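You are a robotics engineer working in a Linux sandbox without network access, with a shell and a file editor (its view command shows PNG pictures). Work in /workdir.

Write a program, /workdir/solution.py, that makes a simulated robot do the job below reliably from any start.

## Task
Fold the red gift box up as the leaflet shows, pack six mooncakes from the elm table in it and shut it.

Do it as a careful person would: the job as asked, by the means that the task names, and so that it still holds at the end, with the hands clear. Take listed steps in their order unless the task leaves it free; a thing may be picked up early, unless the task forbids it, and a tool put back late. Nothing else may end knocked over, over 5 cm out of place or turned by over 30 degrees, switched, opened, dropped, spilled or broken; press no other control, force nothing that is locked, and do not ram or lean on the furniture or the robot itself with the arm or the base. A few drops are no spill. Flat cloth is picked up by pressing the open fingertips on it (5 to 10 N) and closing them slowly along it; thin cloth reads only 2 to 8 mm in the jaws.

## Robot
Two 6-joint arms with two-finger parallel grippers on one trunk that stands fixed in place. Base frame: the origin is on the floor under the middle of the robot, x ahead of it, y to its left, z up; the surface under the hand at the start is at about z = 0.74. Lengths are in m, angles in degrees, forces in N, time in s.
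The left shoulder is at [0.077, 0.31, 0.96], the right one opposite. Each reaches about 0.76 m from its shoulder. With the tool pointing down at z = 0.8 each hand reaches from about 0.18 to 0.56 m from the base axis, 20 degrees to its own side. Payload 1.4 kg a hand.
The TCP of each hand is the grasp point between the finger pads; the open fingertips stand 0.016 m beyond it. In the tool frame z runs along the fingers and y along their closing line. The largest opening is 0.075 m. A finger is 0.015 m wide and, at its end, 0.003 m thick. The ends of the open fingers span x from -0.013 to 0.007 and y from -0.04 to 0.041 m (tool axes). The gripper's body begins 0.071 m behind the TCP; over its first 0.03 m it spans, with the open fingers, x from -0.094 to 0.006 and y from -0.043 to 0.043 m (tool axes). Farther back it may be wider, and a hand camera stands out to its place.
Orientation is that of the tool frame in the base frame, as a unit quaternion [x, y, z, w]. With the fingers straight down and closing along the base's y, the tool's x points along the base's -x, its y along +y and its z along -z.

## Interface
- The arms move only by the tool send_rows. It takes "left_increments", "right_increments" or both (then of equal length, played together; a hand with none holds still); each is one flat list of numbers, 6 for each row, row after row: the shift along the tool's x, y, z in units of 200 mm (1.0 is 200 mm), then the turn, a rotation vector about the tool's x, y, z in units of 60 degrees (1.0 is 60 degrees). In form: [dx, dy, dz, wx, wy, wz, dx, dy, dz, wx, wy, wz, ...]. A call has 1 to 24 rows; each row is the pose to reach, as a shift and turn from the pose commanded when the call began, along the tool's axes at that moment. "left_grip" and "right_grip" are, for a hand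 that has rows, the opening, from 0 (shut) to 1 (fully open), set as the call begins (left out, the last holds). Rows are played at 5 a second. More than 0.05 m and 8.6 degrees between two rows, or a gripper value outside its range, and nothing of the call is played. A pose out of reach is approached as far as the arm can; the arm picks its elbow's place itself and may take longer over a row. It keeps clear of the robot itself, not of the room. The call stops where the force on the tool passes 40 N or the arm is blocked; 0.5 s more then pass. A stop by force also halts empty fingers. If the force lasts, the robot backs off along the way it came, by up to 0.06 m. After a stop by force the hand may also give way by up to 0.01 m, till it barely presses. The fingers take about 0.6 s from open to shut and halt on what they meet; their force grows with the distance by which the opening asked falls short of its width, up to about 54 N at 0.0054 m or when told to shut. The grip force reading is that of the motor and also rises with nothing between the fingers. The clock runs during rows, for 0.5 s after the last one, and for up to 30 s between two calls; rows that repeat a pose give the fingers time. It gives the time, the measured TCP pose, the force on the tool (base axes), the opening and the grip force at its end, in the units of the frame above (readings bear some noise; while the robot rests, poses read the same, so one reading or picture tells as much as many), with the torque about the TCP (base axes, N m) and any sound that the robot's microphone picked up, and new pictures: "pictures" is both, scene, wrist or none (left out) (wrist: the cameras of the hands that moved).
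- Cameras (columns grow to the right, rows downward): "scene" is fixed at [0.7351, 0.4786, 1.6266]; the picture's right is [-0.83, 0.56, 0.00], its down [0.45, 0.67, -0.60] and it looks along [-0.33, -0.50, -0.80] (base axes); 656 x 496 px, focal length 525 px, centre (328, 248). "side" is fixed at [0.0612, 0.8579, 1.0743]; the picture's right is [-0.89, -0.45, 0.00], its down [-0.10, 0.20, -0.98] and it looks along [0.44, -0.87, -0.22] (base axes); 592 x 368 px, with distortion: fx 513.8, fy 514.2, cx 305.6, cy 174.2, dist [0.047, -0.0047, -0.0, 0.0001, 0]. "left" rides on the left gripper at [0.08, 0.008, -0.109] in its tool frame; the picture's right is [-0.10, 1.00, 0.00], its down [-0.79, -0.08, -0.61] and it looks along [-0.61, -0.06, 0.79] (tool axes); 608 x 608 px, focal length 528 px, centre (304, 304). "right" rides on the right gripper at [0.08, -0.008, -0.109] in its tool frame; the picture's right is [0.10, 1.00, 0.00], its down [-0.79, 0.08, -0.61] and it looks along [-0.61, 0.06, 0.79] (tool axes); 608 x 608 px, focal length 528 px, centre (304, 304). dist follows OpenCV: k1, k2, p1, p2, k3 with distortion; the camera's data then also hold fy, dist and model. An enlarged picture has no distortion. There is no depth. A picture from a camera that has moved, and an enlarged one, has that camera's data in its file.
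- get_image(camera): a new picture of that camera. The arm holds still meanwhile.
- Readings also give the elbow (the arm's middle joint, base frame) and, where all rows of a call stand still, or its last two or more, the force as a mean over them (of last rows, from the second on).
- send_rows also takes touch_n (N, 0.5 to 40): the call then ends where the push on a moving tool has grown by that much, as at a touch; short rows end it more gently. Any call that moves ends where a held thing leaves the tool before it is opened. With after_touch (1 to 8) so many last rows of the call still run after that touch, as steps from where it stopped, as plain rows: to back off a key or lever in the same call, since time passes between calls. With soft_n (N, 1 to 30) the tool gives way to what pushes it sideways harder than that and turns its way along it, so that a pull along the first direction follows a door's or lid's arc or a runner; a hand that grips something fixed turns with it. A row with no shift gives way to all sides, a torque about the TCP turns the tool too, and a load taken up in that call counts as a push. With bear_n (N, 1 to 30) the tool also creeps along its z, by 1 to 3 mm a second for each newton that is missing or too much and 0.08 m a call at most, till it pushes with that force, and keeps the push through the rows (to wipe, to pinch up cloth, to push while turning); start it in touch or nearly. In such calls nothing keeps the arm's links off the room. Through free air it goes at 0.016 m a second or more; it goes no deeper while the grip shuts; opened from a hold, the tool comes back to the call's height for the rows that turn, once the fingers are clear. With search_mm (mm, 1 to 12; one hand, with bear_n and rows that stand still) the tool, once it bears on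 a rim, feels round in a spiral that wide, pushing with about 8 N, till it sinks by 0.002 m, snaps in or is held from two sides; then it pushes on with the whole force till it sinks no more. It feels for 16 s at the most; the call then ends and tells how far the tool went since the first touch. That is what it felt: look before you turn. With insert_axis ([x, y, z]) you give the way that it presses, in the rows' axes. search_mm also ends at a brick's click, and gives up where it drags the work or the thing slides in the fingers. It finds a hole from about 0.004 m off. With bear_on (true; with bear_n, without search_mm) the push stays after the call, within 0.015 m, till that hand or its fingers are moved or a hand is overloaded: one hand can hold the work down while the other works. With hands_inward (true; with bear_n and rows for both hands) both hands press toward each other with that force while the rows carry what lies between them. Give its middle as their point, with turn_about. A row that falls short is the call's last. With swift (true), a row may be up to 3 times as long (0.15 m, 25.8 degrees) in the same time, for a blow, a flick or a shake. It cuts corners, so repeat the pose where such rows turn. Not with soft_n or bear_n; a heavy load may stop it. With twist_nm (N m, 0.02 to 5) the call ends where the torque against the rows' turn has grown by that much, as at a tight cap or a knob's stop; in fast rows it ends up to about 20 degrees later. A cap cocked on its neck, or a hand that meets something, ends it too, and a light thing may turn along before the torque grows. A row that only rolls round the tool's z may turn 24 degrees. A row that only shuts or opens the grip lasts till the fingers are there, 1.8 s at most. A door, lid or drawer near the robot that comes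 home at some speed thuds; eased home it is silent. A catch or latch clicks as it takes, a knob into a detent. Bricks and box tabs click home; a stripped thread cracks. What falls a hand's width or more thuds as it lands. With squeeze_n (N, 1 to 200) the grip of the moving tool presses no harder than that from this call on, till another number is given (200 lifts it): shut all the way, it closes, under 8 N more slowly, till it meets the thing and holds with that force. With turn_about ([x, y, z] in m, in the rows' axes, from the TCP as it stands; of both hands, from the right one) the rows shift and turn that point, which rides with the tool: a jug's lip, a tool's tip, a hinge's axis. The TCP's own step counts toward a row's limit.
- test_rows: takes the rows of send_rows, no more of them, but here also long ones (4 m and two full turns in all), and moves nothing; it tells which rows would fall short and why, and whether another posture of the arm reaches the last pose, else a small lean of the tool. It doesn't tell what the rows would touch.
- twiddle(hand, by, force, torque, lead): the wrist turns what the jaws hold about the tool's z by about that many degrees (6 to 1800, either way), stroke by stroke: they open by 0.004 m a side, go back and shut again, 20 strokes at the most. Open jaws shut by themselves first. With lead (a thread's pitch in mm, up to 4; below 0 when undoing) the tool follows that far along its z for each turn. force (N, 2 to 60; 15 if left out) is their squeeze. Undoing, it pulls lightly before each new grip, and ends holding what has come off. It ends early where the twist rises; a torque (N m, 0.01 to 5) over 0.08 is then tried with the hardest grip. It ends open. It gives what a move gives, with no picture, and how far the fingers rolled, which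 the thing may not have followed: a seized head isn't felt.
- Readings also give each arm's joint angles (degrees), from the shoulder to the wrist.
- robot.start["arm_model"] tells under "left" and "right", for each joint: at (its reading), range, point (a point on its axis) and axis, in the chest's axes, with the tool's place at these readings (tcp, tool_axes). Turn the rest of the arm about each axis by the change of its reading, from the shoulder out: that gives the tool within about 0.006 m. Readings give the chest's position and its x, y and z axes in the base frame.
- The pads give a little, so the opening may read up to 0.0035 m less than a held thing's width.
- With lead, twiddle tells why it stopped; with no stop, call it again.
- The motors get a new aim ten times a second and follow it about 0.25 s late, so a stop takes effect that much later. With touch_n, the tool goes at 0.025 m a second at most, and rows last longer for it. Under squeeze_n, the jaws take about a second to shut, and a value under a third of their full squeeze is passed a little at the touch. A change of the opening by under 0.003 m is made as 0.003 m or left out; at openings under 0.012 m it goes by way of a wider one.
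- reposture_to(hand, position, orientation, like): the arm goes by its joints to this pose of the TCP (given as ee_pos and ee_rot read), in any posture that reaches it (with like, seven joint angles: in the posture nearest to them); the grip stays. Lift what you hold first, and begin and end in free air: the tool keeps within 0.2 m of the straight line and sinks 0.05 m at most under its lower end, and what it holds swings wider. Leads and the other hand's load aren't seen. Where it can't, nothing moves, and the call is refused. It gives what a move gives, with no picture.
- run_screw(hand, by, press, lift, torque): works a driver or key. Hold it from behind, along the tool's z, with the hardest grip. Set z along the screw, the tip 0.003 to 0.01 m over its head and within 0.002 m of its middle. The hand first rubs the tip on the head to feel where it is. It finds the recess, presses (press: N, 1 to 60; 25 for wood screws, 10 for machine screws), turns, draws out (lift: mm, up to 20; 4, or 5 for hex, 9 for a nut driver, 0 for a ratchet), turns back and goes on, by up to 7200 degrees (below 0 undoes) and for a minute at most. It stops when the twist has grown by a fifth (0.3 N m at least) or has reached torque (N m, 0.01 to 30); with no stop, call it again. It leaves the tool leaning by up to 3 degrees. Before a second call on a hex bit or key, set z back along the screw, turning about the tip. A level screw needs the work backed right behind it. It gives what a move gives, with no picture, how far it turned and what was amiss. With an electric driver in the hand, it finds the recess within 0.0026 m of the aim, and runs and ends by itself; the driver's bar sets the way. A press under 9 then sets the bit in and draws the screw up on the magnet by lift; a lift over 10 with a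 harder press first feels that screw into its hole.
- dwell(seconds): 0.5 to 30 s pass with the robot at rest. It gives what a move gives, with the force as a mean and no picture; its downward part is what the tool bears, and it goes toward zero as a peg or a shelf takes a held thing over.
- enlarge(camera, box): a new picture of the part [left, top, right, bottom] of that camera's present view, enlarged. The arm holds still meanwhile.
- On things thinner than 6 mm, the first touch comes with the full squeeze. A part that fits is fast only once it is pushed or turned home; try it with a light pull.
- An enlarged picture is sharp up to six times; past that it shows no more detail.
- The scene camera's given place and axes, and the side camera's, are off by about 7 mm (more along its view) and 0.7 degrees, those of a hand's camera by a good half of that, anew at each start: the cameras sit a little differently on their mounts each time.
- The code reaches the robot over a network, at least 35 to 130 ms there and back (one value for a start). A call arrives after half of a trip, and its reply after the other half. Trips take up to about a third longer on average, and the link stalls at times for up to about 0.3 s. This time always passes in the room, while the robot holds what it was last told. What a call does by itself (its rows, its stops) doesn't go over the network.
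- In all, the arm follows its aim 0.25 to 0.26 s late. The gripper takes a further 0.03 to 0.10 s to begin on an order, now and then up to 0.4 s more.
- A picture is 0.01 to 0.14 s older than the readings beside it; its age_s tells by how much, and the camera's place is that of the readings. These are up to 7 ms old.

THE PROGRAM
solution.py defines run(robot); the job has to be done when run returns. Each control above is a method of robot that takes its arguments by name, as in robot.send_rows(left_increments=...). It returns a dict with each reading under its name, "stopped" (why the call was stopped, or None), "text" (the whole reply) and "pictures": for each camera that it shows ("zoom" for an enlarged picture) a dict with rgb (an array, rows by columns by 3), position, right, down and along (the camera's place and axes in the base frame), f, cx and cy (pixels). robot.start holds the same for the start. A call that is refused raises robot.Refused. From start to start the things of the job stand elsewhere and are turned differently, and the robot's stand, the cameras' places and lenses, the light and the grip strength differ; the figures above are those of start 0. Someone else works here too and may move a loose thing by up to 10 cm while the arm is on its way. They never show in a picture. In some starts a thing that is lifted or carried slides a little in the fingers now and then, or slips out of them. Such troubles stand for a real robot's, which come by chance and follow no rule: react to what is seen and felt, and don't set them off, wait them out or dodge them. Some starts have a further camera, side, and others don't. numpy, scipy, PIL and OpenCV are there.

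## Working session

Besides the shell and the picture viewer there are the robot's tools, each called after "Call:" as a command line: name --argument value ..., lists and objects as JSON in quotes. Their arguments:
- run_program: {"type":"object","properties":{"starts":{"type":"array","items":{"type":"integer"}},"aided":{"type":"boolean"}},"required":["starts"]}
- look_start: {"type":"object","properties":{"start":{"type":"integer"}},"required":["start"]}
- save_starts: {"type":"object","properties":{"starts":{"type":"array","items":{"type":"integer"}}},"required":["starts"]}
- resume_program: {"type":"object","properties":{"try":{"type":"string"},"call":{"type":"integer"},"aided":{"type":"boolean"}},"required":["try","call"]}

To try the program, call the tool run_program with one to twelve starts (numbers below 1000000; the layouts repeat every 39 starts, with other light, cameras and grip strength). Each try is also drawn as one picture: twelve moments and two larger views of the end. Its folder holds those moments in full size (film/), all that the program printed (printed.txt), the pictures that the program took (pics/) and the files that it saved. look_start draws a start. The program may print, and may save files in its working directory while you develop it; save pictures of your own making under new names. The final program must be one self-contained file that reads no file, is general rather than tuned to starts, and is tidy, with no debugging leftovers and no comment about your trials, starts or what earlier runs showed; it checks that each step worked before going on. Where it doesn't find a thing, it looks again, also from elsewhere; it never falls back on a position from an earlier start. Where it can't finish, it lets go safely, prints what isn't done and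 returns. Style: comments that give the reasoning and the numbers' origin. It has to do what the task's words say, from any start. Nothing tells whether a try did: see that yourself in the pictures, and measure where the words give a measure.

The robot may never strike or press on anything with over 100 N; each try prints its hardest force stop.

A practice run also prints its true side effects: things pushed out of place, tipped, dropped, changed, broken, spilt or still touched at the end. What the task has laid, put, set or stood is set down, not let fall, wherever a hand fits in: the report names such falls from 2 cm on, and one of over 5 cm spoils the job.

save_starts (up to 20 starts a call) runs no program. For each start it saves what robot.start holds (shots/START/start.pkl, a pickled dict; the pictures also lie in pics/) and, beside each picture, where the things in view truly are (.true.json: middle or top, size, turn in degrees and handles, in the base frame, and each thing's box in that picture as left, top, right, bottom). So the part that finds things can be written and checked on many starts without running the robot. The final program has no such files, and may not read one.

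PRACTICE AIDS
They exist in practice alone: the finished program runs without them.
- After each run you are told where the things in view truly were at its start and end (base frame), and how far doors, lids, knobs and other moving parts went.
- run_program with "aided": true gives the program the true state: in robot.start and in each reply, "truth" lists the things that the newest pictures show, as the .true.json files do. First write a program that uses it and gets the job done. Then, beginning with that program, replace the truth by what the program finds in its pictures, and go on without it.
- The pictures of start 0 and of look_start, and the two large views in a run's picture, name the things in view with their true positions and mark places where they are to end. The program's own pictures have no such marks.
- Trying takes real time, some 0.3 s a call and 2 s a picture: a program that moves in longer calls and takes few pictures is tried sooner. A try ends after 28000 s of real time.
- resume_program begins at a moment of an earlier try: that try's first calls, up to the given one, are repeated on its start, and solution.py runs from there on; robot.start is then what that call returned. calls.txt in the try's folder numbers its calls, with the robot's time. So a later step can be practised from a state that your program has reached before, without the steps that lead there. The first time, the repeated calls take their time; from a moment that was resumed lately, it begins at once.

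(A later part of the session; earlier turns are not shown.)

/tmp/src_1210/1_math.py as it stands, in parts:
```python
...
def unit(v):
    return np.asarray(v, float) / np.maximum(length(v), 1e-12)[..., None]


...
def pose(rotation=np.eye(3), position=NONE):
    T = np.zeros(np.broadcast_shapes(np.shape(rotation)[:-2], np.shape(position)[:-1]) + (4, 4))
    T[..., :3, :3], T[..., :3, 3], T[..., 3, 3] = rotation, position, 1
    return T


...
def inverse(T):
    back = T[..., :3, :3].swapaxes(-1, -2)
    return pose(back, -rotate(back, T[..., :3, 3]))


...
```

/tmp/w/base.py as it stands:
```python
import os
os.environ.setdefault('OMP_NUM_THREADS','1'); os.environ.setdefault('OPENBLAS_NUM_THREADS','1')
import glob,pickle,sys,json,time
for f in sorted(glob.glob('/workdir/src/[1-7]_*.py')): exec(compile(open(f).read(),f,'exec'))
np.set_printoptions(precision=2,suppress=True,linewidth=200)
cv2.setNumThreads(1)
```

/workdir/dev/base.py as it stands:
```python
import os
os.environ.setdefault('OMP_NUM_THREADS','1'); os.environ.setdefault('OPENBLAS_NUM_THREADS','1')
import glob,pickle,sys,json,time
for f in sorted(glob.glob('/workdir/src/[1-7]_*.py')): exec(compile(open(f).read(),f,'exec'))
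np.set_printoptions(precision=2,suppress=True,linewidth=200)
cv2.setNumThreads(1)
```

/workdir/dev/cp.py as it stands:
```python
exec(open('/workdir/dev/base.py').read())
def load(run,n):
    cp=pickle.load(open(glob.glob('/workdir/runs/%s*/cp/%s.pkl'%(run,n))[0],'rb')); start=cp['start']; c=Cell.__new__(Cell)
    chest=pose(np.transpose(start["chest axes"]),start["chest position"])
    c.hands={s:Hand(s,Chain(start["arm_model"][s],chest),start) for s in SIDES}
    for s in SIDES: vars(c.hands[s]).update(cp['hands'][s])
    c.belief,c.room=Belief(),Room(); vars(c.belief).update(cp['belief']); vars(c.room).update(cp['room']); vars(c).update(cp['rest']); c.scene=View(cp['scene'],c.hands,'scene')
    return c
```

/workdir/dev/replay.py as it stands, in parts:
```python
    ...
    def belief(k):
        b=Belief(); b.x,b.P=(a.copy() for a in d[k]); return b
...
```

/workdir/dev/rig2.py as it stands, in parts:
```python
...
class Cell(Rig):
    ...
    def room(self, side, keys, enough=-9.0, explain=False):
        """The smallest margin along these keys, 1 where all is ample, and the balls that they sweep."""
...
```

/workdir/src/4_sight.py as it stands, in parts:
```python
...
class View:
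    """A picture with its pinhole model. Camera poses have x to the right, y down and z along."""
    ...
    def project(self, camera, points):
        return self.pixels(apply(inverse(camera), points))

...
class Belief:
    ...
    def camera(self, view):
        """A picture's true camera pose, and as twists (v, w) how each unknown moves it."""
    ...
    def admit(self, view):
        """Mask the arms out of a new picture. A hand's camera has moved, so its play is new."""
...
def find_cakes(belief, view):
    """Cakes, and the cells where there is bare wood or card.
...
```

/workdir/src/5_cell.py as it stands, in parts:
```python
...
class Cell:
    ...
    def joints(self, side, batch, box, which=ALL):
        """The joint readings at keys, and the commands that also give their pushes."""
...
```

Call:
run_program --starts '[129,125,8,12,47,51]' --aided true

```text
start 129: the program ran to its end; ended at 64 s after 32 calls; force stops 0; side effects: none; picture: runs/109_start129/film.png
truly, at the start (base frame, m): red gift box middle [0.515, 0.106, 0.741], turned 152.0 degrees; mooncake middle [0.483, 0.341, 0.753], turned -86.0 degrees; red gift box inside top [0.514, 0.104, 0.743], turned 152.0 degrees; mooncake middle [0.75, -0.204, 0.753], turned 56.0 degrees; mooncake middle [0.445, -0.264, 0.753], turned -95.0 degrees; mooncake middle [0.589, 0.342, 0.753], turned -48.0 degrees; mooncake middle [0.553, -0.258, 0.753], turned 5.0 degrees; mooncake middle [0.675, 0.338, 0.753], turned -13.0 degrees; red gift box right lid wing middle [0.331, -0.008, 0.741], turned to 0.0 degrees (shut 90.0, open 0.0); red gift box lid flap middle [0.387, -0.131, 0.741], turned to 0.0 degrees (shut 90.0, open 0.0); wide green plug middle [0.472, 0.609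, 0.744], turned -107.0 degrees; red gift box lid middle [0.427, -0.057, 0.741], turned to -0.0 degrees (shut 90.0, open 0.0); green lead middle [0.493, 0.495, 0.742]; red gift box right back ear middle [0.367, 0.078, 0.741], turned to 0.0 degrees (shut 90.0, open 0.0); small green plug middle [0.514, 0.607, 0.744], turned 88.0 degrees; red gift box back wall middle [0.47, 0.022, 0.741], turned to -0.0 degrees (shut 90.0, open 0.0)
truly, at the end (base frame, m): red gift box middle [0.515, 0.106, 0.741], turned 152.0 degrees; mooncake middle [0.558, -0.354, 0.753], turned -35.0 degrees; red gift box inside top [0.514, 0.104, 0.743], turned 152.0 degrees; mooncake middle [0.483, 0.341, 0.753], turned -86.0 degrees; mooncake middle [0.445, -0.264, 0.753], turned -95.0 degrees; mooncake middle [0.589, 0.342, 0.753], turned -48.0 degrees; mooncake middle [0.553, -0.258, 0.753], turned 5.0 degrees; mooncake middle [0.675, 0.338, 0.753], turned -13.0 degrees; red gift box lid flap middle [0.387, -0.131, 0.741], turned to 0.0 degrees (shut 90.0, open 0.0); red gift box lid middle [0.427, -0.057, 0.741], turned to -0.0 degrees (shut 90.0, open 0.0); red gift box right lid wing middle [0.331, -0.008, 0.741], turned to 0.0 degrees (shut 90.0, open 0.0); red gift box left lid wing middle [0.52, -0.11, 0.741], turned to 0.0 degrees (shut 90.0, open 0.0); red gift box right front ear middle [0.457, 0.246, 0.741], turned to 0.0 degrees (shut 90.0, open 0.0); red gift box right side middle [0.411, 0.161, 0.741], turned to 0.0 degrees (shut 90.0, open 0.0); red gift box back wall middle [0.47, 0.022, 0.741], turned to -0.0 degrees (shut 90.0, open 0.0); red gift box right back ear middle [0.367, 0.078, 0.741], turned to 0.0 degrees (shut 90.0, open 0.0)
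truly, parts that move: red gift box right lid wing turns from 90 (shut) to 0 (open) degrees: 0 at the start, 0 to 0 on the way, 0 at the end; red gift box lid flap turns from 90 (shut) to 0 (open) degrees: 0 at the start, 0 to 0 on the way, 0 at the end; red gift box lid turns from 90 (shut) to 0 (open) degrees: -0 at the start, -0 to -0 on the way, -0 at the end; red gift box right back ear turns from 90 (shut) to 0 (open) degrees: 0 at the start, 0 to 0 on the way, 0 at the end; red gift box back wall turns from 90 (shut) to 0 (open) degrees: -0 at the start, -0 to -0 on the way, -0 at the end; red gift box left lid wing turns from 90 (shut) to 0 (open) degrees: 0 at the start, 0 to 0 on the way, 0 at the end; red gift box right front ear turns from 90 (shut) to 0 (open) degrees: 0 at the start, 0 to 0 on the way, 0 at the end; red gift box right side turns from 90 (shut) to 0 (open) degrees: 0 at the start, 0 to 0 on the way, 0 at the end

start 125: the program ran to its end; ended at 60 s after 32 calls; force stops 0; side effects: none; picture: runs/109_start125/film.png
truly, at the start (base frame, m): red gift box middle [0.482, 0.062, 0.741], turned 169.0 degrees; mooncake middle [0.742, -0.255, 0.753], turned -6.0 degrees; red gift box inside top [0.482, 0.06, 0.743], turned 169.0 degrees; mooncake middle [0.55, -0.263, 0.753], turned -21.0 degrees; mooncake middle [0.468, -0.255, 0.753], turned -67.0 degrees; mooncake middle [0.717, 0.33, 0.753], turned -18.0 degrees; mooncake middle [0.561, 0.317, 0.753], turned -76.0 degrees; mooncake middle [0.447, 0.293, 0.753], turned -110.0 degrees; red gift box right lid wing middle [0.342, -0.102, 0.741], turned to 0.0 degrees (shut 90.0, open 0.0); red gift box right back ear middle [0.35, -0.009, 0.741], turned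 to 0.0 degrees (shut 90.0, open 0.0); wide green plug middle [0.422, 0.609, 0.744], turned -107.0 degrees; green lead middle [0.443, 0.495, 0.742]; red gift box lid middle [0.448, -0.119, 0.741], turned to 0.0 degrees (shut 90.0, open 0.0); red gift box back wall middle [0.464, -0.031, 0.741], turned to -0.0 degrees (shut 90.0, open 0.0); small green plug middle [0.464, 0.607, 0.744], turned 88.0 degrees; red gift box right side middle [0.367, 0.083, 0.741], turned to 0.0 degrees (shut 90.0, open 0.0)
truly, at the end (base frame, m): red gift box middle [0.482, 0.062, 0.741], turned 169.0 degrees; mooncake middle [0.573, -0.334, 0.753], turned -20.0 degrees; red gift box inside top [0.482, 0.06, 0.743], turned 169.0 degrees; mooncake middle [0.55, -0.263, 0.753], turned -21.0 degrees; mooncake middle [0.468, -0.255, 0.753], turned -67.0 degrees; mooncake middle [0.717, 0.33, 0.753], turned -18.0 degrees; mooncake middle [0.561, 0.317, 0.753], turned -76.0 degrees; mooncake middle [0.447, 0.293, 0.753], turned -110.0 degrees; red gift box right lid wing middle [0.342, -0.102, 0.741], turned to 0.0 degrees (shut 90.0, open 0.0); red gift box lid flap middle [0.432, -0.203, 0.741], turned to 0.0 degrees (shut 90.0, open 0.0); red gift box lid middle [0.448, -0.119, 0.741], turned to 0.0 degrees (shut 90.0, open 0.0); red gift box right front ear middle [0.385, 0.178, 0.741], turned to 0.0 degrees (shut 90.0, open 0.0); red gift box right back ear middle [0.35, -0.009, 0.741], turned to 0.0 degrees (shut 90.0, open 0.0); green lead middle [0.443, 0.495, 0.742]; red gift box back wall middle [0.464, -0.031, 0.741], turned to -0.0 degrees (shut 90.0, open 0.0); red gift box inner wall middle [0.508, 0.201, 0.741], turned to 0.0 degrees (shut 90.0, open 0.0)
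truly, parts that move: red gift box right lid wing turns from 90 (shut) to 0 (open) degrees: 0 at the start, 0 to 0 on the way, 0 at the end; red gift box right back ear turns from 90 (shut) to 0 (open) degrees: 0 at the start, 0 to 0 on the way, 0 at the end; red gift box lid turns from 90 (shut) to 0 (open) degrees: 0 at the start, 0 to 0 on the way, 0 at the end; red gift box back wall turns from 90 (shut) to 0 (open) degrees: -0 at the start, -0 to -0 on the way, -0 at the end; red gift box right side turns from 90 (shut) to 0 (open) degrees: 0 at the start, 0 to 0 on the way, 0 at the end; red gift box lid flap turns from 90 (shut) to 0 (open) degrees: 0 at the start, 0 to 0 on the way, 0 at the end; red gift box right front ear turns from 90 (shut) to 0 (open) degrees: 0 at the start, 0 to 0 on the way, 0 at the end; red gift box inner wall turns from 90 (shut) to 0 (open) degrees: 0 at the start, 0 to 0 on the way, 0 at the end

start 8: the program ran to its end; ended at 95 s after 50 calls; force stops 0; side effects: none; picture: runs/109_start8/film.png
truly, at the start (base frame, m): red gift box middle [0.482, 0.062, 0.741], turned 169.0 degrees; mooncake middle [0.742, -0.255, 0.753], turned -6.0 degrees; red gift box inside top [0.482, 0.06, 0.743], turned 169.0 degrees; mooncake middle [0.55, -0.263, 0.753], turned -21.0 degrees; mooncake middle [0.468, -0.255, 0.753], turned -67.0 degrees; mooncake middle [0.717, 0.33, 0.753], turned -18.0 degrees; mooncake middle [0.561, 0.317, 0.753], turned -76.0 degrees; mooncake middle [0.447, 0.293, 0.753], turned -110.0 degrees; red gift box right lid wing middle [0.342, -0.102, 0.741], turned to 0.0 degrees (shut 90.0, open 0.0); red gift box right back ear middle [0.35, -0.009, 0.741], turned to 0.0 degrees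 (shut 90.0, open 0.0); red gift box lid middle [0.448, -0.119, 0.741], turned to 0.0 degrees (shut 90.0, open 0.0); red gift box back wall middle [0.464, -0.031, 0.741], turned to -0.0 degrees (shut 90.0, open 0.0); red gift box lid flap middle [0.432, -0.203, 0.741], turned to 0.0 degrees (shut 90.0, open 0.0); red gift box right side middle [0.367, 0.083, 0.741], turned to 0.0 degrees (shut 90.0, open 0.0); green lead middle [0.443, 0.495, 0.742]; wide green plug middle [0.422, 0.609, 0.744], turned -107.0 degrees
truly, at the end (base frame, m): red gift box middle [0.482, 0.062, 0.741], turned 169.0 degrees; mooncake middle [0.773, -0.224, 0.753], turned -17.0 degrees; red gift box inside top [0.482, 0.06, 0.743], turned 169.0 degrees; mooncake middle [0.55, -0.263, 0.753], turned -21.0 degrees; mooncake middle [0.468, -0.255, 0.753], turned -67.0 degrees; mooncake middle [0.717, 0.33, 0.753], turned -18.0 degrees; mooncake middle [0.561, 0.317, 0.753], turned -76.0 degrees; mooncake middle [0.447, 0.293, 0.753], turned -110.0 degrees; red gift box right lid wing middle [0.342, -0.102, 0.741], turned to 0.0 degrees (shut 90.0, open 0.0); red gift box lid flap middle [0.432, -0.203, 0.741], turned to 0.0 degrees (shut 90.0, open 0.0); red gift box right front ear middle [0.385, 0.178, 0.741], turned to 0.0 degrees (shut 90.0, open 0.0); red gift box lid middle [0.448, -0.119, 0.741], turned to 0.0 degrees (shut 90.0, open 0.0); red gift box right back ear middle [0.35, -0.009, 0.741], turned to 0.0 degrees (shut 90.0, open 0.0); red gift box right side middle [0.367, 0.083, 0.741], turned to 0.0 degrees (shut 90.0, open 0.0); red gift box inner wall middle [0.508, 0.201, 0.741], turned to 0.0 degrees (shut 90.0, open 0.0); red gift box wall top middle [0.504, 0.178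, 0.741], turned to -0.0 degrees (shut 90.0, open 0.0)
truly, parts that move: red gift box right lid wing turns from 90 (shut) to 0 (open) degrees: 0 at the start, 0 to 0 on the way, 0 at the end; red gift box right back ear turns from 90 (shut) to 0 (open) degrees: 0 at the start, 0 to 0 on the way, 0 at the end; red gift box lid turns from 90 (shut) to 0 (open) degrees: 0 at the start, 0 to 0 on the way, 0 at the end; red gift box back wall turns from 90 (shut) to 0 (open) degrees: -0 at the start, -0 to -0 on the way, -0 at the end; red gift box lid flap turns from 90 (shut) to 0 (open) degrees: 0 at the start, 0 to 0 on the way, 0 at the end; red gift box right side turns from 90 (shut) to 0 (open) degrees: 0 at the start, 0 to 0 on the way, 0 at the end; red gift box right front ear turns from 90 (shut) to 0 (open) degrees: 0 at the start, 0 to 0 on the way, 0 at the end; red gift box inner wall turns from 90 (shut) to 0 (open) degrees: 0 at the start, 0 to 0 on the way, 0 at the end

start 12: the program ran to its end; ended at 62 s after 32 calls; force stops 0; side effects: none; picture: runs/109_start12/film.png
truly, at the start (base frame, m): red gift box middle [0.515, 0.106, 0.741], turned 152.0 degrees; mooncake middle [0.483, 0.341, 0.753], turned -86.0 degrees; red gift box inside top [0.514, 0.104, 0.743], turned 152.0 degrees; mooncake middle [0.75, -0.204, 0.753], turned 56.0 degrees; mooncake middle [0.445, -0.264, 0.753], turned -95.0 degrees; mooncake middle [0.589, 0.342, 0.753], turned -48.0 degrees; mooncake middle [0.553, -0.258, 0.753], turned 5.0 degrees; mooncake middle [0.675, 0.338, 0.753], turned -13.0 degrees; red gift box right lid wing middle [0.331, -0.008, 0.741], turned to 0.0 degrees (shut 90.0, open 0.0); red gift box lid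 flap middle [0.387, -0.131, 0.741], turned to 0.0 degrees (shut 90.0, open 0.0); red gift box lid middle [0.427, -0.057, 0.741], turned to -0.0 degrees (shut 90.0, open 0.0); red gift box right back ear middle [0.367, 0.078, 0.741], turned to 0.0 degrees (shut 90.0, open 0.0); red gift box back wall middle [0.47, 0.022, 0.741], turned to -0.0 degrees (shut 90.0, open 0.0); red gift box left lid wing middle [0.52, -0.11, 0.741], turned to 0.0 degrees (shut 90.0, open 0.0); red gift box right side middle [0.411, 0.161, 0.741], turned to 0.0 degrees (shut 90.0, open 0.0); red gift box left back ear middle [0.573, -0.033, 0.741], turned to 0.0 degrees (shut 90.0, open 0.0)
truly, at the end (base frame, m): red gift box middle [0.515, 0.106, 0.741], turned 152.0 degrees; mooncake middle [0.496, -0.353, 0.753], turned -32.0 degrees; red gift box inside top [0.514, 0.104, 0.743], turned 152.0 degrees; mooncake middle [0.483, 0.341, 0.753], turned -86.0 degrees; mooncake middle [0.445, -0.264, 0.753], turned -95.0 degrees; mooncake middle [0.589, 0.342, 0.753], turned -48.0 degrees; mooncake middle [0.553, -0.258, 0.753], turned 5.0 degrees; mooncake middle [0.675, 0.338, 0.753], turned -13.0 degrees; red gift box lid flap middle [0.387, -0.131, 0.741], turned to 0.0 degrees (shut 90.0, open 0.0); red gift box lid middle [0.427, -0.057, 0.741], turned to -0.0 degrees (shut 90.0, open 0.0); red gift box right lid wing middle [0.331, -0.008, 0.741], turned to 0.0 degrees (shut 90.0, open 0.0); red gift box left lid wing middle [0.52, -0.11, 0.741], turned to 0.0 degrees (shut 90.0, open 0.0); red gift box right front ear middle [0.457, 0.246, 0.741], turned to 0.0 degrees (shut 90.0, open 0.0); red gift box right side middle [0.411, 0.161, 0.741], turned to 0.0 degrees (shut 90.0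, open 0.0); red gift box back wall middle [0.47, 0.022, 0.741], turned to -0.0 degrees (shut 90.0, open 0.0); red gift box right back ear middle [0.367, 0.078, 0.741], turned to 0.0 degrees (shut 90.0, open 0.0)
truly, parts that move: red gift box right lid wing turns from 90 (shut) to 0 (open) degrees: 0 at the start, 0 to 0 on the way, 0 at the end; red gift box lid flap turns from 90 (shut) to 0 (open) degrees: 0 at the start, 0 to 0 on the way, 0 at the end; red gift box lid turns from 90 (shut) to 0 (open) degrees: -0 at the start, -0 to -0 on the way, -0 at the end; red gift box right back ear turns from 90 (shut) to 0 (open) degrees: 0 at the start, 0 to 0 on the way, 0 at the end; red gift box back wall turns from 90 (shut) to 0 (open) degrees: -0 at the start, -0 to -0 on the way, -0 at the end; red gift box left lid wing turns from 90 (shut) to 0 (open) degrees: 0 at the start, 0 to 0 on the way, 0 at the end; red gift box right side turns from 90 (shut) to 0 (open) degrees: 0 at the start, 0 to 0 on the way, 0 at the end; red gift box left back ear turns from 90 (shut) to 0 (open) degrees: 0 at the start, 0 to 0 on the way, 0 at the end

start 47: the program ran to its end; ended at 59 s after 32 calls; force stops 0; side effects: none; picture: runs/109_start47/film.png
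truly, at the start (base frame, m): red gift box middle [0.482, 0.062, 0.741], turned 169.0 degrees; mooncake middle [0.742, -0.255, 0.753], turned -6.0 degrees; red gift box inside top [0.482, 0.06, 0.743], turned 169.0 degrees; mooncake middle [0.55, -0.263, 0.753], turned -21.0 degrees; mooncake middle [0.468, -0.255, 0.753], turned -67.0 degrees; mooncake middle [0.717, 0.33, 0.753], turned -18.0 degrees; mooncake middle [0.561, 0.317, 0.753], turned -76.0 degrees; mooncake middle [0.447, 0.293, 0.753], turned -110.0 degrees; red gift box right lid wing middle [0.342, -0.102, 0.741], turned to 0.0 degrees (shut 90.0, open 0.0); red gift box lid flap middle [0.432, -0.203, 0.741], turned to 0.0 degrees (shut 90.0, open 0.0); red gift box lid middle [0.448, -0.119, 0.741], turned to 0.0 degrees (shut 90.0, open 0.0); red gift box right back ear middle [0.35, -0.009, 0.741], turned to 0.0 degrees (shut 90.0, open 0.0); red gift box back wall middle [0.464, -0.031, 0.741], turned to -0.0 degrees (shut 90.0, open 0.0); red gift box left lid wing middle [0.553, -0.142, 0.741], turned to 0.0 degrees (shut 90.0, open 0.0); red gift box right side middle [0.367, 0.083, 0.741], turned to 0.0 degrees (shut 90.0, open 0.0); red gift box left back ear middle [0.579, -0.053, 0.741], turned to 0.0 degrees (shut 90.0, open 0.0)
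truly, at the end (base frame, m): red gift box middle [0.482, 0.062, 0.741], turned 169.0 degrees; mooncake middle [0.547, -0.337, 0.753], turned -51.0 degrees; red gift box inside top [0.482, 0.06, 0.743], turned 169.0 degrees; mooncake middle [0.55, -0.263, 0.753], turned -21.0 degrees; mooncake middle [0.468, -0.255, 0.753], turned -67.0 degrees; mooncake middle [0.717, 0.33, 0.753], turned -18.0 degrees; mooncake middle [0.561, 0.317, 0.753], turned -76.0 degrees; mooncake middle [0.447, 0.293, 0.753], turned -110.0 degrees; red gift box right lid wing middle [0.342, -0.102, 0.741], turned to 0.0 degrees (shut 90.0, open 0.0); red gift box lid flap middle [0.432, -0.203, 0.741], turned to 0.0 degrees (shut 90.0, open 0.0); red gift box lid middle [0.448, -0.119, 0.741], turned to 0.0 degrees (shut 90.0, open 0.0); red gift box right back ear middle [0.35, -0.009, 0.741], turned to 0.0 degrees (shut 90.0, open 0.0); red gift box back wall middle [0.464, -0.031, 0.741], turned to -0.0 degrees (shut 90.0, open 0.0); red gift box right front ear middle [0.385, 0.178, 0.741], turned to 0.0 degrees (shut 90.0, open 0.0); red gift box left lid wing middle [0.553, -0.142, 0.741], turned to 0.0 degrees (shut 90.0, open 0.0); red gift box right side middle [0.367, 0.083, 0.741], turned to 0.0 degrees (shut 90.0, open 0.0)
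truly, parts that move: red gift box right lid wing turns from 90 (shut) to 0 (open) degrees: 0 at the start, 0 to 0 on the way, 0 at the end; red gift box lid flap turns from 90 (shut) to 0 (open) degrees: 0 at the start, 0 to 0 on the way, 0 at the end; red gift box lid turns from 90 (shut) to 0 (open) degrees: 0 at the start, 0 to 0 on the way, 0 at the end; red gift box right back ear turns from 90 (shut) to 0 (open) degrees: 0 at the start, 0 to 0 on the way, 0 at the end; red gift box back wall turns from 90 (shut) to 0 (open) degrees: -0 at the start, -0 to -0 on the way, -0 at the end; red gift box left lid wing turns from 90 (shut) to 0 (open) degrees: 0 at the start, 0 to 0 on the way, 0 at the end; red gift box right side turns from 90 (shut) to 0 (open) degrees: 0 at the start, 0 to 0 on the way, 0 at the end; red gift box left back ear turns from 90 (shut) to 0 (open) degrees: 0 at the start, 0 to 0 on the way, 0 at the end

start 51: the program ran to its end; ended at 63 s after 32 calls; force stops 0; side effects: none; picture: runs/109_start51/film.png
truly, at the start (base frame, m): red gift box middle [0.515, 0.106, 0.741], turned 152.0 degrees; mooncake middle [0.483, 0.341, 0.753], turned -86.0 degrees; red gift box inside top [0.514, 0.104, 0.743], turned 152.0 degrees; mooncake middle [0.75, -0.204, 0.753], turned 56.0 degrees; mooncake middle [0.445, -0.264, 0.753], turned -95.0 degrees; mooncake middle [0.589, 0.342, 0.753], turned -48.0 degrees; mooncake middle [0.553, -0.258, 0.753], turned 5.0 degrees; mooncake middle [0.675, 0.338, 0.753], turned -13.0 degrees; red gift box lid flap middle [0.387, -0.131, 0.741], turned to 0.0 degrees (shut 90.0, open 0.0); red gift box right lid wing middle [0.331, -0.008, 0.741], turned to 0.0 degrees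 (shut 90.0, open 0.0); red gift box lid middle [0.427, -0.057, 0.741], turned to -0.0 degrees (shut 90.0, open 0.0); red gift box right back ear middle [0.367, 0.078, 0.741], turned to 0.0 degrees (shut 90.0, open 0.0); red gift box back wall middle [0.47, 0.022, 0.741], turned to -0.0 degrees (shut 90.0, open 0.0); red gift box left lid wing middle [0.52, -0.11, 0.741], turned to 0.0 degrees (shut 90.0, open 0.0); red gift box left back ear middle [0.573, -0.033, 0.741], turned to 0.0 degrees (shut 90.0, open 0.0); red gift box right side middle [0.411, 0.161, 0.741], turned to 0.0 degrees (shut 90.0, open 0.0)
truly, at the end (base frame, m): red gift box middle [0.515, 0.106, 0.741], turned 152.0 degrees; mooncake middle [0.557, -0.356, 0.753], turned -34.0 degrees; red gift box inside top [0.514, 0.104, 0.743], turned 152.0 degrees; mooncake middle [0.483, 0.341, 0.753], turned -86.0 degrees; mooncake middle [0.445, -0.264, 0.753], turned -95.0 degrees; mooncake middle [0.589, 0.342, 0.753], turned -48.0 degrees; mooncake middle [0.553, -0.258, 0.753], turned 5.0 degrees; mooncake middle [0.675, 0.338, 0.753], turned -13.0 degrees; red gift box lid flap middle [0.387, -0.131, 0.741], turned to 0.0 degrees (shut 90.0, open 0.0); red gift box lid middle [0.427, -0.057, 0.741], turned to -0.0 degrees (shut 90.0, open 0.0); red gift box right lid wing middle [0.331, -0.008, 0.741], turned to 0.0 degrees (shut 90.0, open 0.0); red gift box left lid wing middle [0.52, -0.11, 0.741], turned to 0.0 degrees (shut 90.0, open 0.0); red gift box right front ear middle [0.457, 0.246, 0.741], turned to 0.0 degrees (shut 90.0, open 0.0); red gift box right side middle [0.411, 0.161, 0.741], turned to 0.0 degrees (shut 90.0, open 0.0); red gift box back wall middle [0.47, 0.022,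 0.741], turned to -0.0 degrees (shut 90.0, open 0.0); red gift box right back ear middle [0.367, 0.078, 0.741], turned to 0.0 degrees (shut 90.0, open 0.0)
truly, parts that move: red gift box lid flap turns from 90 (shut) to 0 (open) degrees: 0 at the start, 0 to 0 on the way, 0 at the end; red gift box right lid wing turns from 90 (shut) to 0 (open) degrees: 0 at the start, 0 to 0 on the way, 0 at the end; red gift box lid turns from 90 (shut) to 0 (open) degrees: -0 at the start, -0 to -0 on the way, -0 at the end; red gift box right back ear turns from 90 (shut) to 0 (open) degrees: 0 at the start, 0 to 0 on the way, 0 at the end; red gift box back wall turns from 90 (shut) to 0 (open) degrees: -0 at the start, -0 to -0 on the way, -0 at the end; red gift box left lid wing turns from 90 (shut) to 0 (open) degrees: 0 at the start, 0 to 0 on the way, 0 at the end; red gift box left back ear turns from 90 (shut) to 0 (open) degrees: 0 at the start, 0 to 0 on the way, 0 at the end; red gift box right side turns from 90 (shut) to 0 (open) degrees: 0 at the start, 0 to 0 on the way, 0 at the end
```

```bash
cd /workdir; for s in 129 125 8 12 47 51; do echo == $s; grep -v "look@\|calibrate@\|^END\|^\[sim" runs/109_start$s/out.txt | cut -c1-150; done; grep -E "^[0-9]+ [0-9]+ r\[" runs/109_start8/calls.log | tail -14 | cut -c1-170
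```

```text
== 129
far [ 738. -209.  766.] r 0.684 true [[0.75, -0.204, 0.753], [0.553, -0.258, 0.753]]
q3 [66.9 45.2 40.3]
MoveCake@20 0.73 right (50, 210) (50, 120) [ 738. -209.]->[ 544. -360.] [real 33 cpu 7]
far [ 544. -360.  766.] r 0.488 true [[0.558, -0.354, 0.753], [0.553, -0.258, 0.753]]
== 125
far [ 747. -246.  766.] r 0.689 true [[0.742, -0.255, 0.753]]
q3 [65.7 42.8 37.1]
MoveCake@20 0.41 right (52, 210) (52, 195) [ 747. -246.]->[ 578. -330.] [real 34 cpu 10]
far [ 578. -330.  766.] r 0.519 true [[0.573, -0.334, 0.753]]
== 8
far [ 738. -245.  766.] r 0.680 true [[0.742, -0.255, 0.753]]
q3 [57.3 33.9 26.7]
MoveCake@20 0.41 right (52, 225) (52, 195) [ 738. -245.]->[ 552. -330.] [real 29 cpu 7]
  TROUBLE@24 the right jaws don't hold what they should in ['do:2515', 'pinch:1244', 'check_grip:1249']
far [ 746. -226.  766.] r 0.690 true [[0.747, -0.235, 0.753]]
q3 [64.  40.4 34.2]
MoveCake@30 0.41 right (52, 180) (52, 195) [ 746. -226.]->[ 552. -330.] [real 49 cpu 11]
  TROUBLE@34 the right jaws don't hold what they should in ['do:2515', 'pinch:1244', 'check_grip:1249']
far [ 762. -226.  766.] r 0.706 true [[0.761, -0.229, 0.753]]
q3 [63.2 36.4 27.7]
MoveCake@40 0.25 right (53, 210) (53, 180) [ 762. -226.]->[ 552. -330.] [real 68 cpu 14]
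  TROUBLE@44 the right jaws don't hold what they should in ['do:2515', 'pinch:1244', 'check_grip:1249']
== 12
far [ 741. -202.  766.] r 0.688 true [[0.75, -0.204, 0.753], [0.553, -0.258, 0.753]]
q3 [66.8 45.  40.1]
MoveCake@20 0.70 right (50, 210) (50, 120) [ 741. -202.]->[ 484. -360.] [real 32 cpu 7]
far [ 544. -256.  766.] r 0.486 true [[0.553, -0.258, 0.753]]
== 47
far [ 746. -248.  766.] r 0.688 true [[0.742, -0.255, 0.753]]
q3 [66.5 44.3 39. ]
MoveCake@20 0.42 right (52, 210) (52, 165) [ 746. -248.]->[ 550. -330.] [real 31 cpu 7]
far [ 555. -259.  766.] r 0.497 true []
== 51
far [ 740. -209.  766.] r 0.686 true [[0.75, -0.204, 0.753], [0.553, -0.258, 0.753]]
q3 [66.7 44.8 39.8]
MoveCake@20 0.73 right (50, 210) (50, 120) [ 740. -209.]->[ 544. -362.] [real 32 cpu 7]
far [ 544. -362.  766.] r 0.488 true [[0.557, -0.356, 0.753], [0.553, -0.258, 0.753]]
26 50 r[4] [-273.  290.   52.] w24.0 F[ 1.  0. -1.] B(5,1,-0)   
27 53 r[12] [122. 273. 235.] w74.7 F[ 1.  1. -3.] B(5,1,-0)   
31 59 r[12] [-266.  231.   98.] w67.6 F[6. 3. 0.] B(5,1,-0)   
33 62 r[9] [-306.  232.   17.] w67.6 F[-1. -0. -0.] B(5,1,-0)   
34 68 r[9] [-306.  232.   14.] w0.0 F[-1. -1.  0.] B(5,1,-0)   
35 70 r[3] [-306.  231.   11.] w24.0 F[2. 1. 0.] B(5,1,-0)   
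36 71 r[4] [-254.  233.   39.] w24.0 F[-3. -0. -2.] B(5,1,-0)   
37 74 r[12] [116. 264. 244.] w74.7 F[-1. -0.  2.] B(5,1,-0)   
41 80 r[12] [-271.  259.   80.] w67.6 F[ 1.  0. -1.] B(5,1,-0)   
43 83 r[9] [-314.  239.   -0.] w67.6 F[-4. -0. -1.] B(5,1,-0)   
44 89 r[9] [-321.  236.   14.] w0.0 F[-0. -0. -1.] B(5,1,-0)   
45 90 r[3] [-321.  237.   10.] w24.0 F[-1. -1. -1.] B(5,1,-0)   
46 92 r[5] [-284.  258.   57.] w24.0 F[-4. -2. -1.] B(5,1,-0)   
47 95 r[13] [122. 273. 231.] w74.7 F[ 1.  1. -2.] B(5,1,-0)   
```

```bash
cd /workdir; grep -E "^(2[0-7]) |calibrate|look@" runs/109_start8/calls.log | cut -c1-170; for s in 125 47; do grep -E "^(2[1-7]) |calibrate" runs/109_start$s/calls.log | cut -c1-170; done; ls runs/109_start8/pics | grep png | tr '\n' ' '; ls runs/109_start8/film
```

```text
20 27 enlarge  
##   calibrate@20 t=27 v11 4.4s B(0.487,0.062,169)  | err(-5,-1,0.2)   cakes 6+0
21 38 r[12] [-267.  289.   84.] w67.9 F[0. 0. 1.] B(5,1,-0)   
22 38 get_image {'camera': 'right'} 
23 41 r[9] [-305.  257.   19.] w67.9 F[-2. -0. -1.] B(5,1,-0)   
24 47 r[9] [-303.  257.   12.] w0.0 F[-3.  0. -0.] B(5,1,-0)   
25 48 r[3] [-302.  258.    6.] w24.0 F[-2. -1. -1.] B(5,1,-0)   
26 50 r[4] [-273.  290.   52.] w24.0 F[ 1.  0. -1.] B(5,1,-0)   
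27 53 r[12] [122. 273. 235.] w74.7 F[ 1.  1. -3.] B(5,1,-0)   
##   look@30 t=53 v3 0.8s B(0.487,0.062,169)  | err(-5,-1,0.2)   cakes 6+0
##   look@40 t=74 v3 0.9s B(0.487,0.062,169)  | err(-5,-1,0.3)   cakes 6+0
##   look@50 t=95 v3 0.9s B(0.487,0.062,169)  | err(-5,-1,0.3)   cakes 5+0
##   calibrate@20 t=33 v11 4.0s B(0.484,0.066,170)  | err(-1,-4,0.9)   cakes 6+0
21 42 l[12] [ 206. -231.  241.] w74.9 F[-0.  0.  1.] r[12] [-267.  283.   81.] w68.0 F[ 4.  1. -0.] B(1,4,-1)   
22 42 get_image {'camera': 'right'} 
23 45 r[9] [-314.  265.   16.] w68.0 F[-5. -1. -1.] B(1,4,-1)   
24 49 r[9] [-315.  264.   13.] w44.2 F[-0. -1. -0.] B(1,4,-1)   
25 52 r[14] [-158.  374.   17.] w44.2 F[-1.  0. -2.] B(1,4,-1)   
26 53 r[2] [-163.  374.   21.] w44.2 F[-0.  1.  0.] B(1,4,-1)   
27 55 r[3] [-163.  374.   20.] w54.1 F[ 0. -0. -0.] B(1,4,-1)   
##   calibrate@20 t=30 v11 4.3s B(0.485,0.064,170)  | err(-2,-2,0.7)   cakes 6+0
21 41 l[12] [241. -75. 311.] w75.2 F[-0.  0.  1.] r[12] [-272.  282.   83.] w68.0 F[1. 0. 1.] B(2,2,-1)   
22 41 get_image {'camera': 'right'} 
23 44 r[9] [-310.  262.   16.] w68.0 F[ 0. -1.  1.] B(2,2,-1)   
24 48 r[9] [-311.  261.   16.] w42.4 F[-1.  0.  0.] B(2,2,-1)   
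25 51 r[15] [-133.  379.   24.] w42.4 F[-1.  0. -0.] B(2,2,-1)   
26 52 r[2] [-132.  375.   15.] w42.4 F[ 1. -0.  0.] B(2,2,-1)   
27 54 r[3] [-132.  375.   15.] w54.4 F[-1.  0.  1.] B(2,2,-1)   
000_left.png 000_right.png 000_scene.png 000_side.png 002_scene.png 003_left.png 004_right.png 005_zoom.png 007_left.png 010_left.png 012_left.png 016_right.png 019_right.png 021_right.png 024_zoom.png 027_right.png 035_zoom.png 036_left.png 037_right.png 040_right.png 048_zoom.png 049_left.png 050_right.png 053_right.png 061_zoom.png 062_left.png 063_right.png 00_0s.png
01_3s.png
02_15s.png
03_22s.png
04_27s.png
05_47s.png
06_53s.png
07_68s.png
08_74s.png
09_80s.png
10_95s.png
11_95s.png
```

```bash
cd /workdir; ls runs/109_start125/pics | grep png | tr '\n' ' '; python3 - <<'E'
from PIL import Image
a=[Image.open(f'/workdir/runs/109_start{s}/pics/{n}_right.png').convert('RGB').resize((456,456)) for s,n in ((8,'027'),(8,'040'),(125,'027'))]
im=Image.new('RGB',(456*3,456))
for k,x in enumerate(a): im.paste(x,(456*k,0))
im.save('/workdir/view/a.png')
E
```

```text
000_left.png 000_right.png 000_scene.png 000_side.png 003_scene.png 004_left.png 005_right.png 006_zoom.png 008_left.png 011_left.png 013_left.png 017_right.png 020_right.png 022_right.png 025_zoom.png 028_right.png 038_zoom.png 039_left.png 040_right.png Traceback (most recent call last):
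  File "<stdin>", line 2, in <module>
    fp = builtins.open(filename, "rb")
FileNotFoundError: [Errno 2] No such file or directory: '/workdir/runs/109_start125/pics/027_right.png'
```

View /workdir/view/a.png

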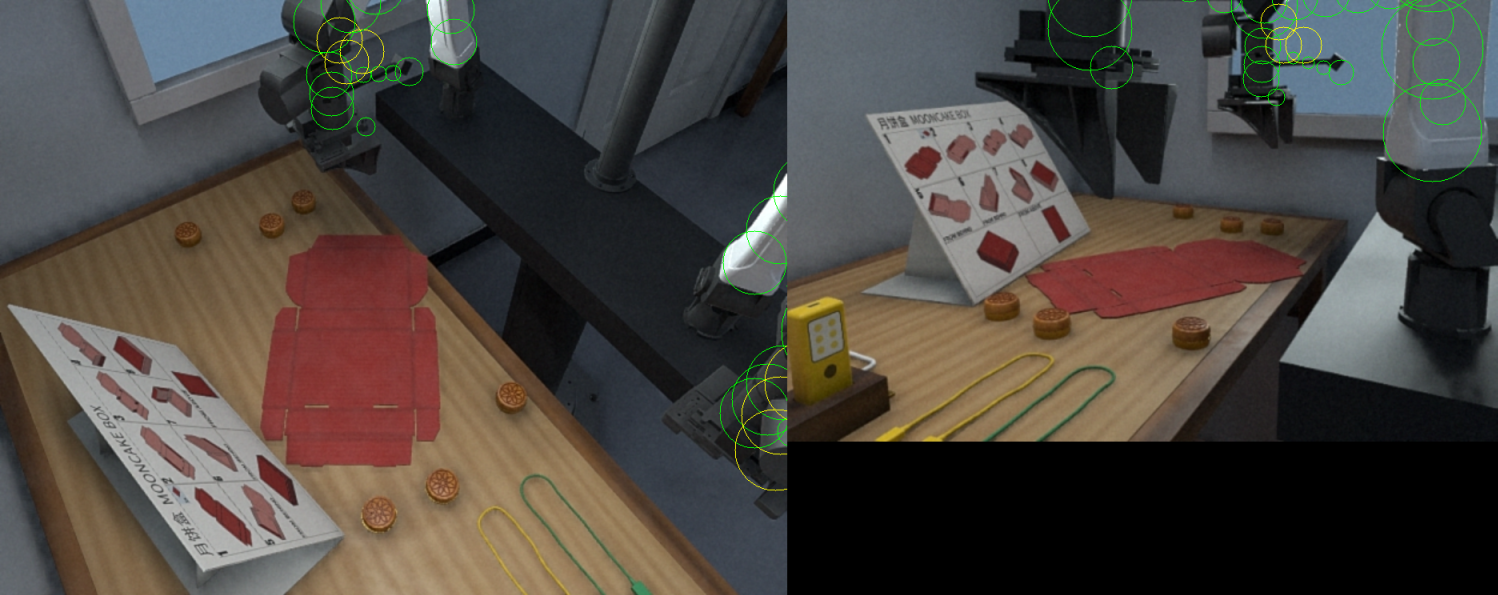

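```bash
cd /workdir; cat > /tmp/m10.py <<'E'
exec(open('/workdir/dev/cp.py').read())
from PIL import Image
np.set_printoptions(precision=1,suppress=True,linewidth=200)
import json
tiles=[]
for s,n,cpn in ((8,'027',20),(8,'040',30),(125,'028',20)):
    c=load('109_start%d'%s,cpn)
    f=f'/workdir/runs/109_start{s}/pics/{n}_right'
    rgb=np.array(Image.open(f+'.png').convert('RGB')); tiles.append(cv2.resize(rgb,(456,456)))
    print(s,json.load(open(f+'.json')))
Image.fromarray(np.hstack(tiles)).save('/workdir/view/a.png')
E
python3 /tmp/m10.py | cut -c1-400; grep -n "class View" -A62 src/4_sight.py
```

```text
8 {'position': [0.5737, -0.3551, 0.8355], 'right': [-0.5848, 0.81, -0.0443], 'down': [0.0218, 0.0703, 0.9973], 'along': [0.8109, 0.5822, -0.0587], 'f': 527.8, 'cx': 304.0, 'cy': 304.0, 'age_s': 0.032}
8 {'position': [0.5578, -0.19, 0.8459], 'right': [0.1604, 0.9832, -0.0867], 'down': [0.0343, 0.0823, 0.996], 'along': [0.9864, -0.1627, -0.0206], 'f': 527.8, 'cx': 304.0, 'cy': 304.0, 'age_s': 0.033}
125 {'position': [0.5577, -0.3155, 0.834], 'right': [-0.3688, 0.9278, -0.0572], 'down': [0.0407, 0.0777, 0.9961], 'along': [0.9286, 0.3651, -0.0664], 'f': 527.8, 'cx': 304.0, 'cy': 304.0, 'age_s': 0.12}
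19:class View:
20-    """A picture with its pinhole model. Camera poses have x to the right, y down and z along."""
21-
22-    def __init__(self, picture, hands, name):
23-        self.rgb, self.f = picture["rgb"], picture["f"]
24-        self.hands = [copy.copy(hand) for hand in hands.values()]
25-        self.hand = next((hand for hand in self.hands if hand.side == name), None)
26-        # Pixel centres lie at whole numbers in the array, at halves in the camera's data.
27-        self.centre = np.array([picture["cx"], picture["cy"]]) - 0.5
28-        self.size = np.array(self.rgb.shape[1::-1])
29-        axes = np.column_stack([picture[key] for key in ("right", "down", "along")])
30-        self.given = pose(Rotation.from_matrix(axes).as_matrix(), picture["position"])
31-        self.mount = inverse(self.hand.read) @ self.given if self.hand else None
32-        r, g, b = np.log(cv2.GaussianBlur(self.rgb.astype(np.float32), (0, 0), 0.8) + 6).transpose(2, 0, 1)
33-        self.red, self.warm, self.bright = r + b - 2 * g, r - b, r
34-        self.free = np.ones(self.red.shape, np.uint8)
35-
36-    def pixels(self, local):
37-        return self.f * local[..., :2] / np.maximum(local[..., 2:], 1e-3) + self.centre
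38-
39-    def project(self, camera, points):
40-        return self.pixels(apply(inverse(camera), points))
41-
42-    def mask(self, camera, centres, radii):
43-        """Rule out the part of the picture that these balls cover."""
44-        local = apply(inverse(camera), centres)
45-        for (u, v), point, radius in zip(self.pixels(local), local, radii):
46-            if point[2] > max(radius, 0.5 * length(point)):
47-                cv2.circle(self.free, (int(u), int(v)), int(self.f * radius * length(point) / point[2] ** 2), 0, -1)
48-
49-    @functools.cached_property
50-    def edge_distances(self):
51-        """For each direction of passing from red to not red, how far away the nearest such edge is."""
52-        red = (self.red > RED).astype(np.uint8)
53-        red = cv2.morphologyEx(red, cv2.MORPH_OPEN, np.ones((2, 2), np.uint8), anchor=(0, 0))
54-        edge = (red > cv2.erode(red, np.ones((3, 3), np.uint8))) & (self.free > 0)
55-        dv, du = np.gradient(cv2.GaussianBlur(np.clip(self.red, 0, 2 * RED), (0, 0), 1.2))
56-        direction = np.arctan2(-dv[edge], -du[edge]) / (2 * np.pi) * DIRECTIONS
57-        maps = []
58-        for k in range(DIRECTIONS):
59-            others = np.ones_like(red)
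60-            others[edge] = abs((direction - k + DIRECTIONS / 2) % DIRECTIONS - DIRECTIONS / 2) > 1
61-            maps.append(cv2.distanceTransform(others, cv2.DIST_L2, 3))
62-        return np.array(maps)
63-
64-    def trace(self, points, tangents):
65-        """Pixels, outward normals, foreshortening and pixels a metre of edge points in the camera's frame."""
66-        pixels = self.pixels(points)
67-        scale = self.f / np.maximum(points[..., 2], 1e-3)
68-        way = (self.pixels(points + MM * tangents) - pixels) / (MM * scale[..., None])
69-        inside = (abs(pixels - self.size / 2) < self.size / 2 - 4).all(-1) & (points[..., 2] > 0.05)
70-        pixels = np.where(inside[..., None], pixels, 0)
71-        u, v = np.moveaxis(np.rint(pixels).astype(int), -1, 0)
72-        return pixels, unit(way[..., ::-1] * [-1, 1]), length(way) * inside * self.free[v, u], scale
73-
74-    def agreement(self, points, tangents, tolerance):
75-        """How well each edge point is borne out (0 to 1), and its weight."""
76-        pixels, normals, weight, scale = self.trace(points, tangents)
77-        u, v = np.moveaxis(np.rint(pixels).astype(int), -1, 0)
78-        k = np.rint(np.arctan2(normals[..., 1], normals[..., 0]) / (2 * np.pi) * DIRECTIONS).astype(int)
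79-        miss = (self.edge_distances[k % DIRECTIONS, v, u] / (tolerance * scale + 1)) ** 2
80-        return np.maximum(1 - miss, 0), weight
81-
```

View /workdir/view/a.png

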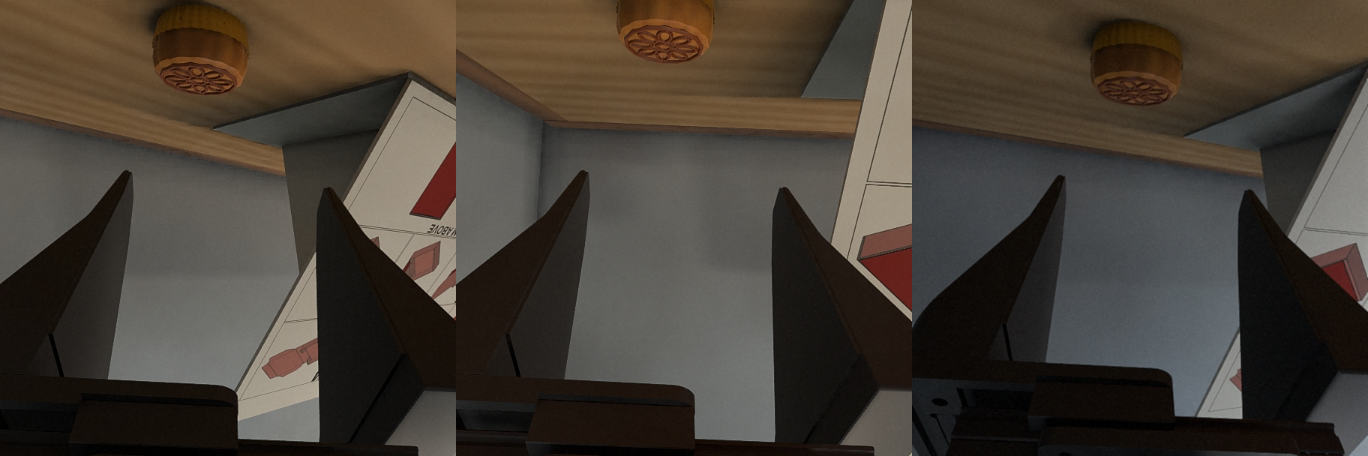

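```bash
cd /workdir; cat > /tmp/m10.py <<'E'
exec(open('/workdir/dev/cp.py').read())
from PIL import Image
np.set_printoptions(precision=1,suppress=True,linewidth=200)
import json
tiles=[]
for s,n,cpn in ((8,'027',20),(8,'040',30),(125,'028',20),(47,'028',20),(129,'028',20)):
    c=load('109_start%d'%s,cpn)
    fs=sorted(glob.glob(f'/workdir/runs/109_start{s}/pics/0[2-4]*_right.png')); f=[x for x in fs if int(x[-13:-10])>=int(n)-1][0][:-4]
    j=json.load(open(f+'.json')); j['rgb']=np.array(Image.open(f+'.png').convert('RGB'))
    h=c.hands['right']; given=pose(Rotation.from_matrix(np.column_stack([j[k] for k in('right','down','along')])).as_matrix(),j['position'])
    h.read=given@inverse(c.mounts['right']); h.q=h.chain.joints(h.read); h.width=.068
    v=c.belief.admit(View(j,c.hands,'right')); cam=c.belief.camera(v)[0]
    cake=max([k for k in c.room.loose if k[1]<0],key=lambda k:k[0])
    im=j['rgb'].copy()
    for z in (0,-.026):
        P=cake+np.array([[.024*np.cos(a),.024*np.sin(a),z] for a in np.linspace(0,6.3,40)])
        cv2.polylines(im,[v.project(cam,P).round().astype(np.int32)],False,(0,255,0),1)
    found=find_cakes(c.belief,v)[0]
    print(s,cake*1000,[k*1000 for k in found],'elev %.0f'%np.degrees(np.arcsin(unit(cam[:3,3]-cake)[2])))
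    tiles.append(im[:200,130:430][::-1,::-1])
Image.fromarray(np.hstack(tiles)).save('/workdir/view/a.png')
E
python3 /tmp/m10.py | cut -c1-400
```

```text
8 [ 737.6 -245.3  766. ] [array([ 749.7, -254. ,  766. ])] elev 21
8 [ 745.8 -225.5  766. ] [] elev 25
125 [ 747.  -245.5  766. ] [array([ 747.6, -250.1,  766. ])] elev 19
47 [ 746.5 -247.8  766. ] [array([ 751.6, -249.8,  766. ])] elev 21
129 [ 738.3 -208.6  766. ] [array([ 738.3, -216.5,  766. ])] elev 22
```

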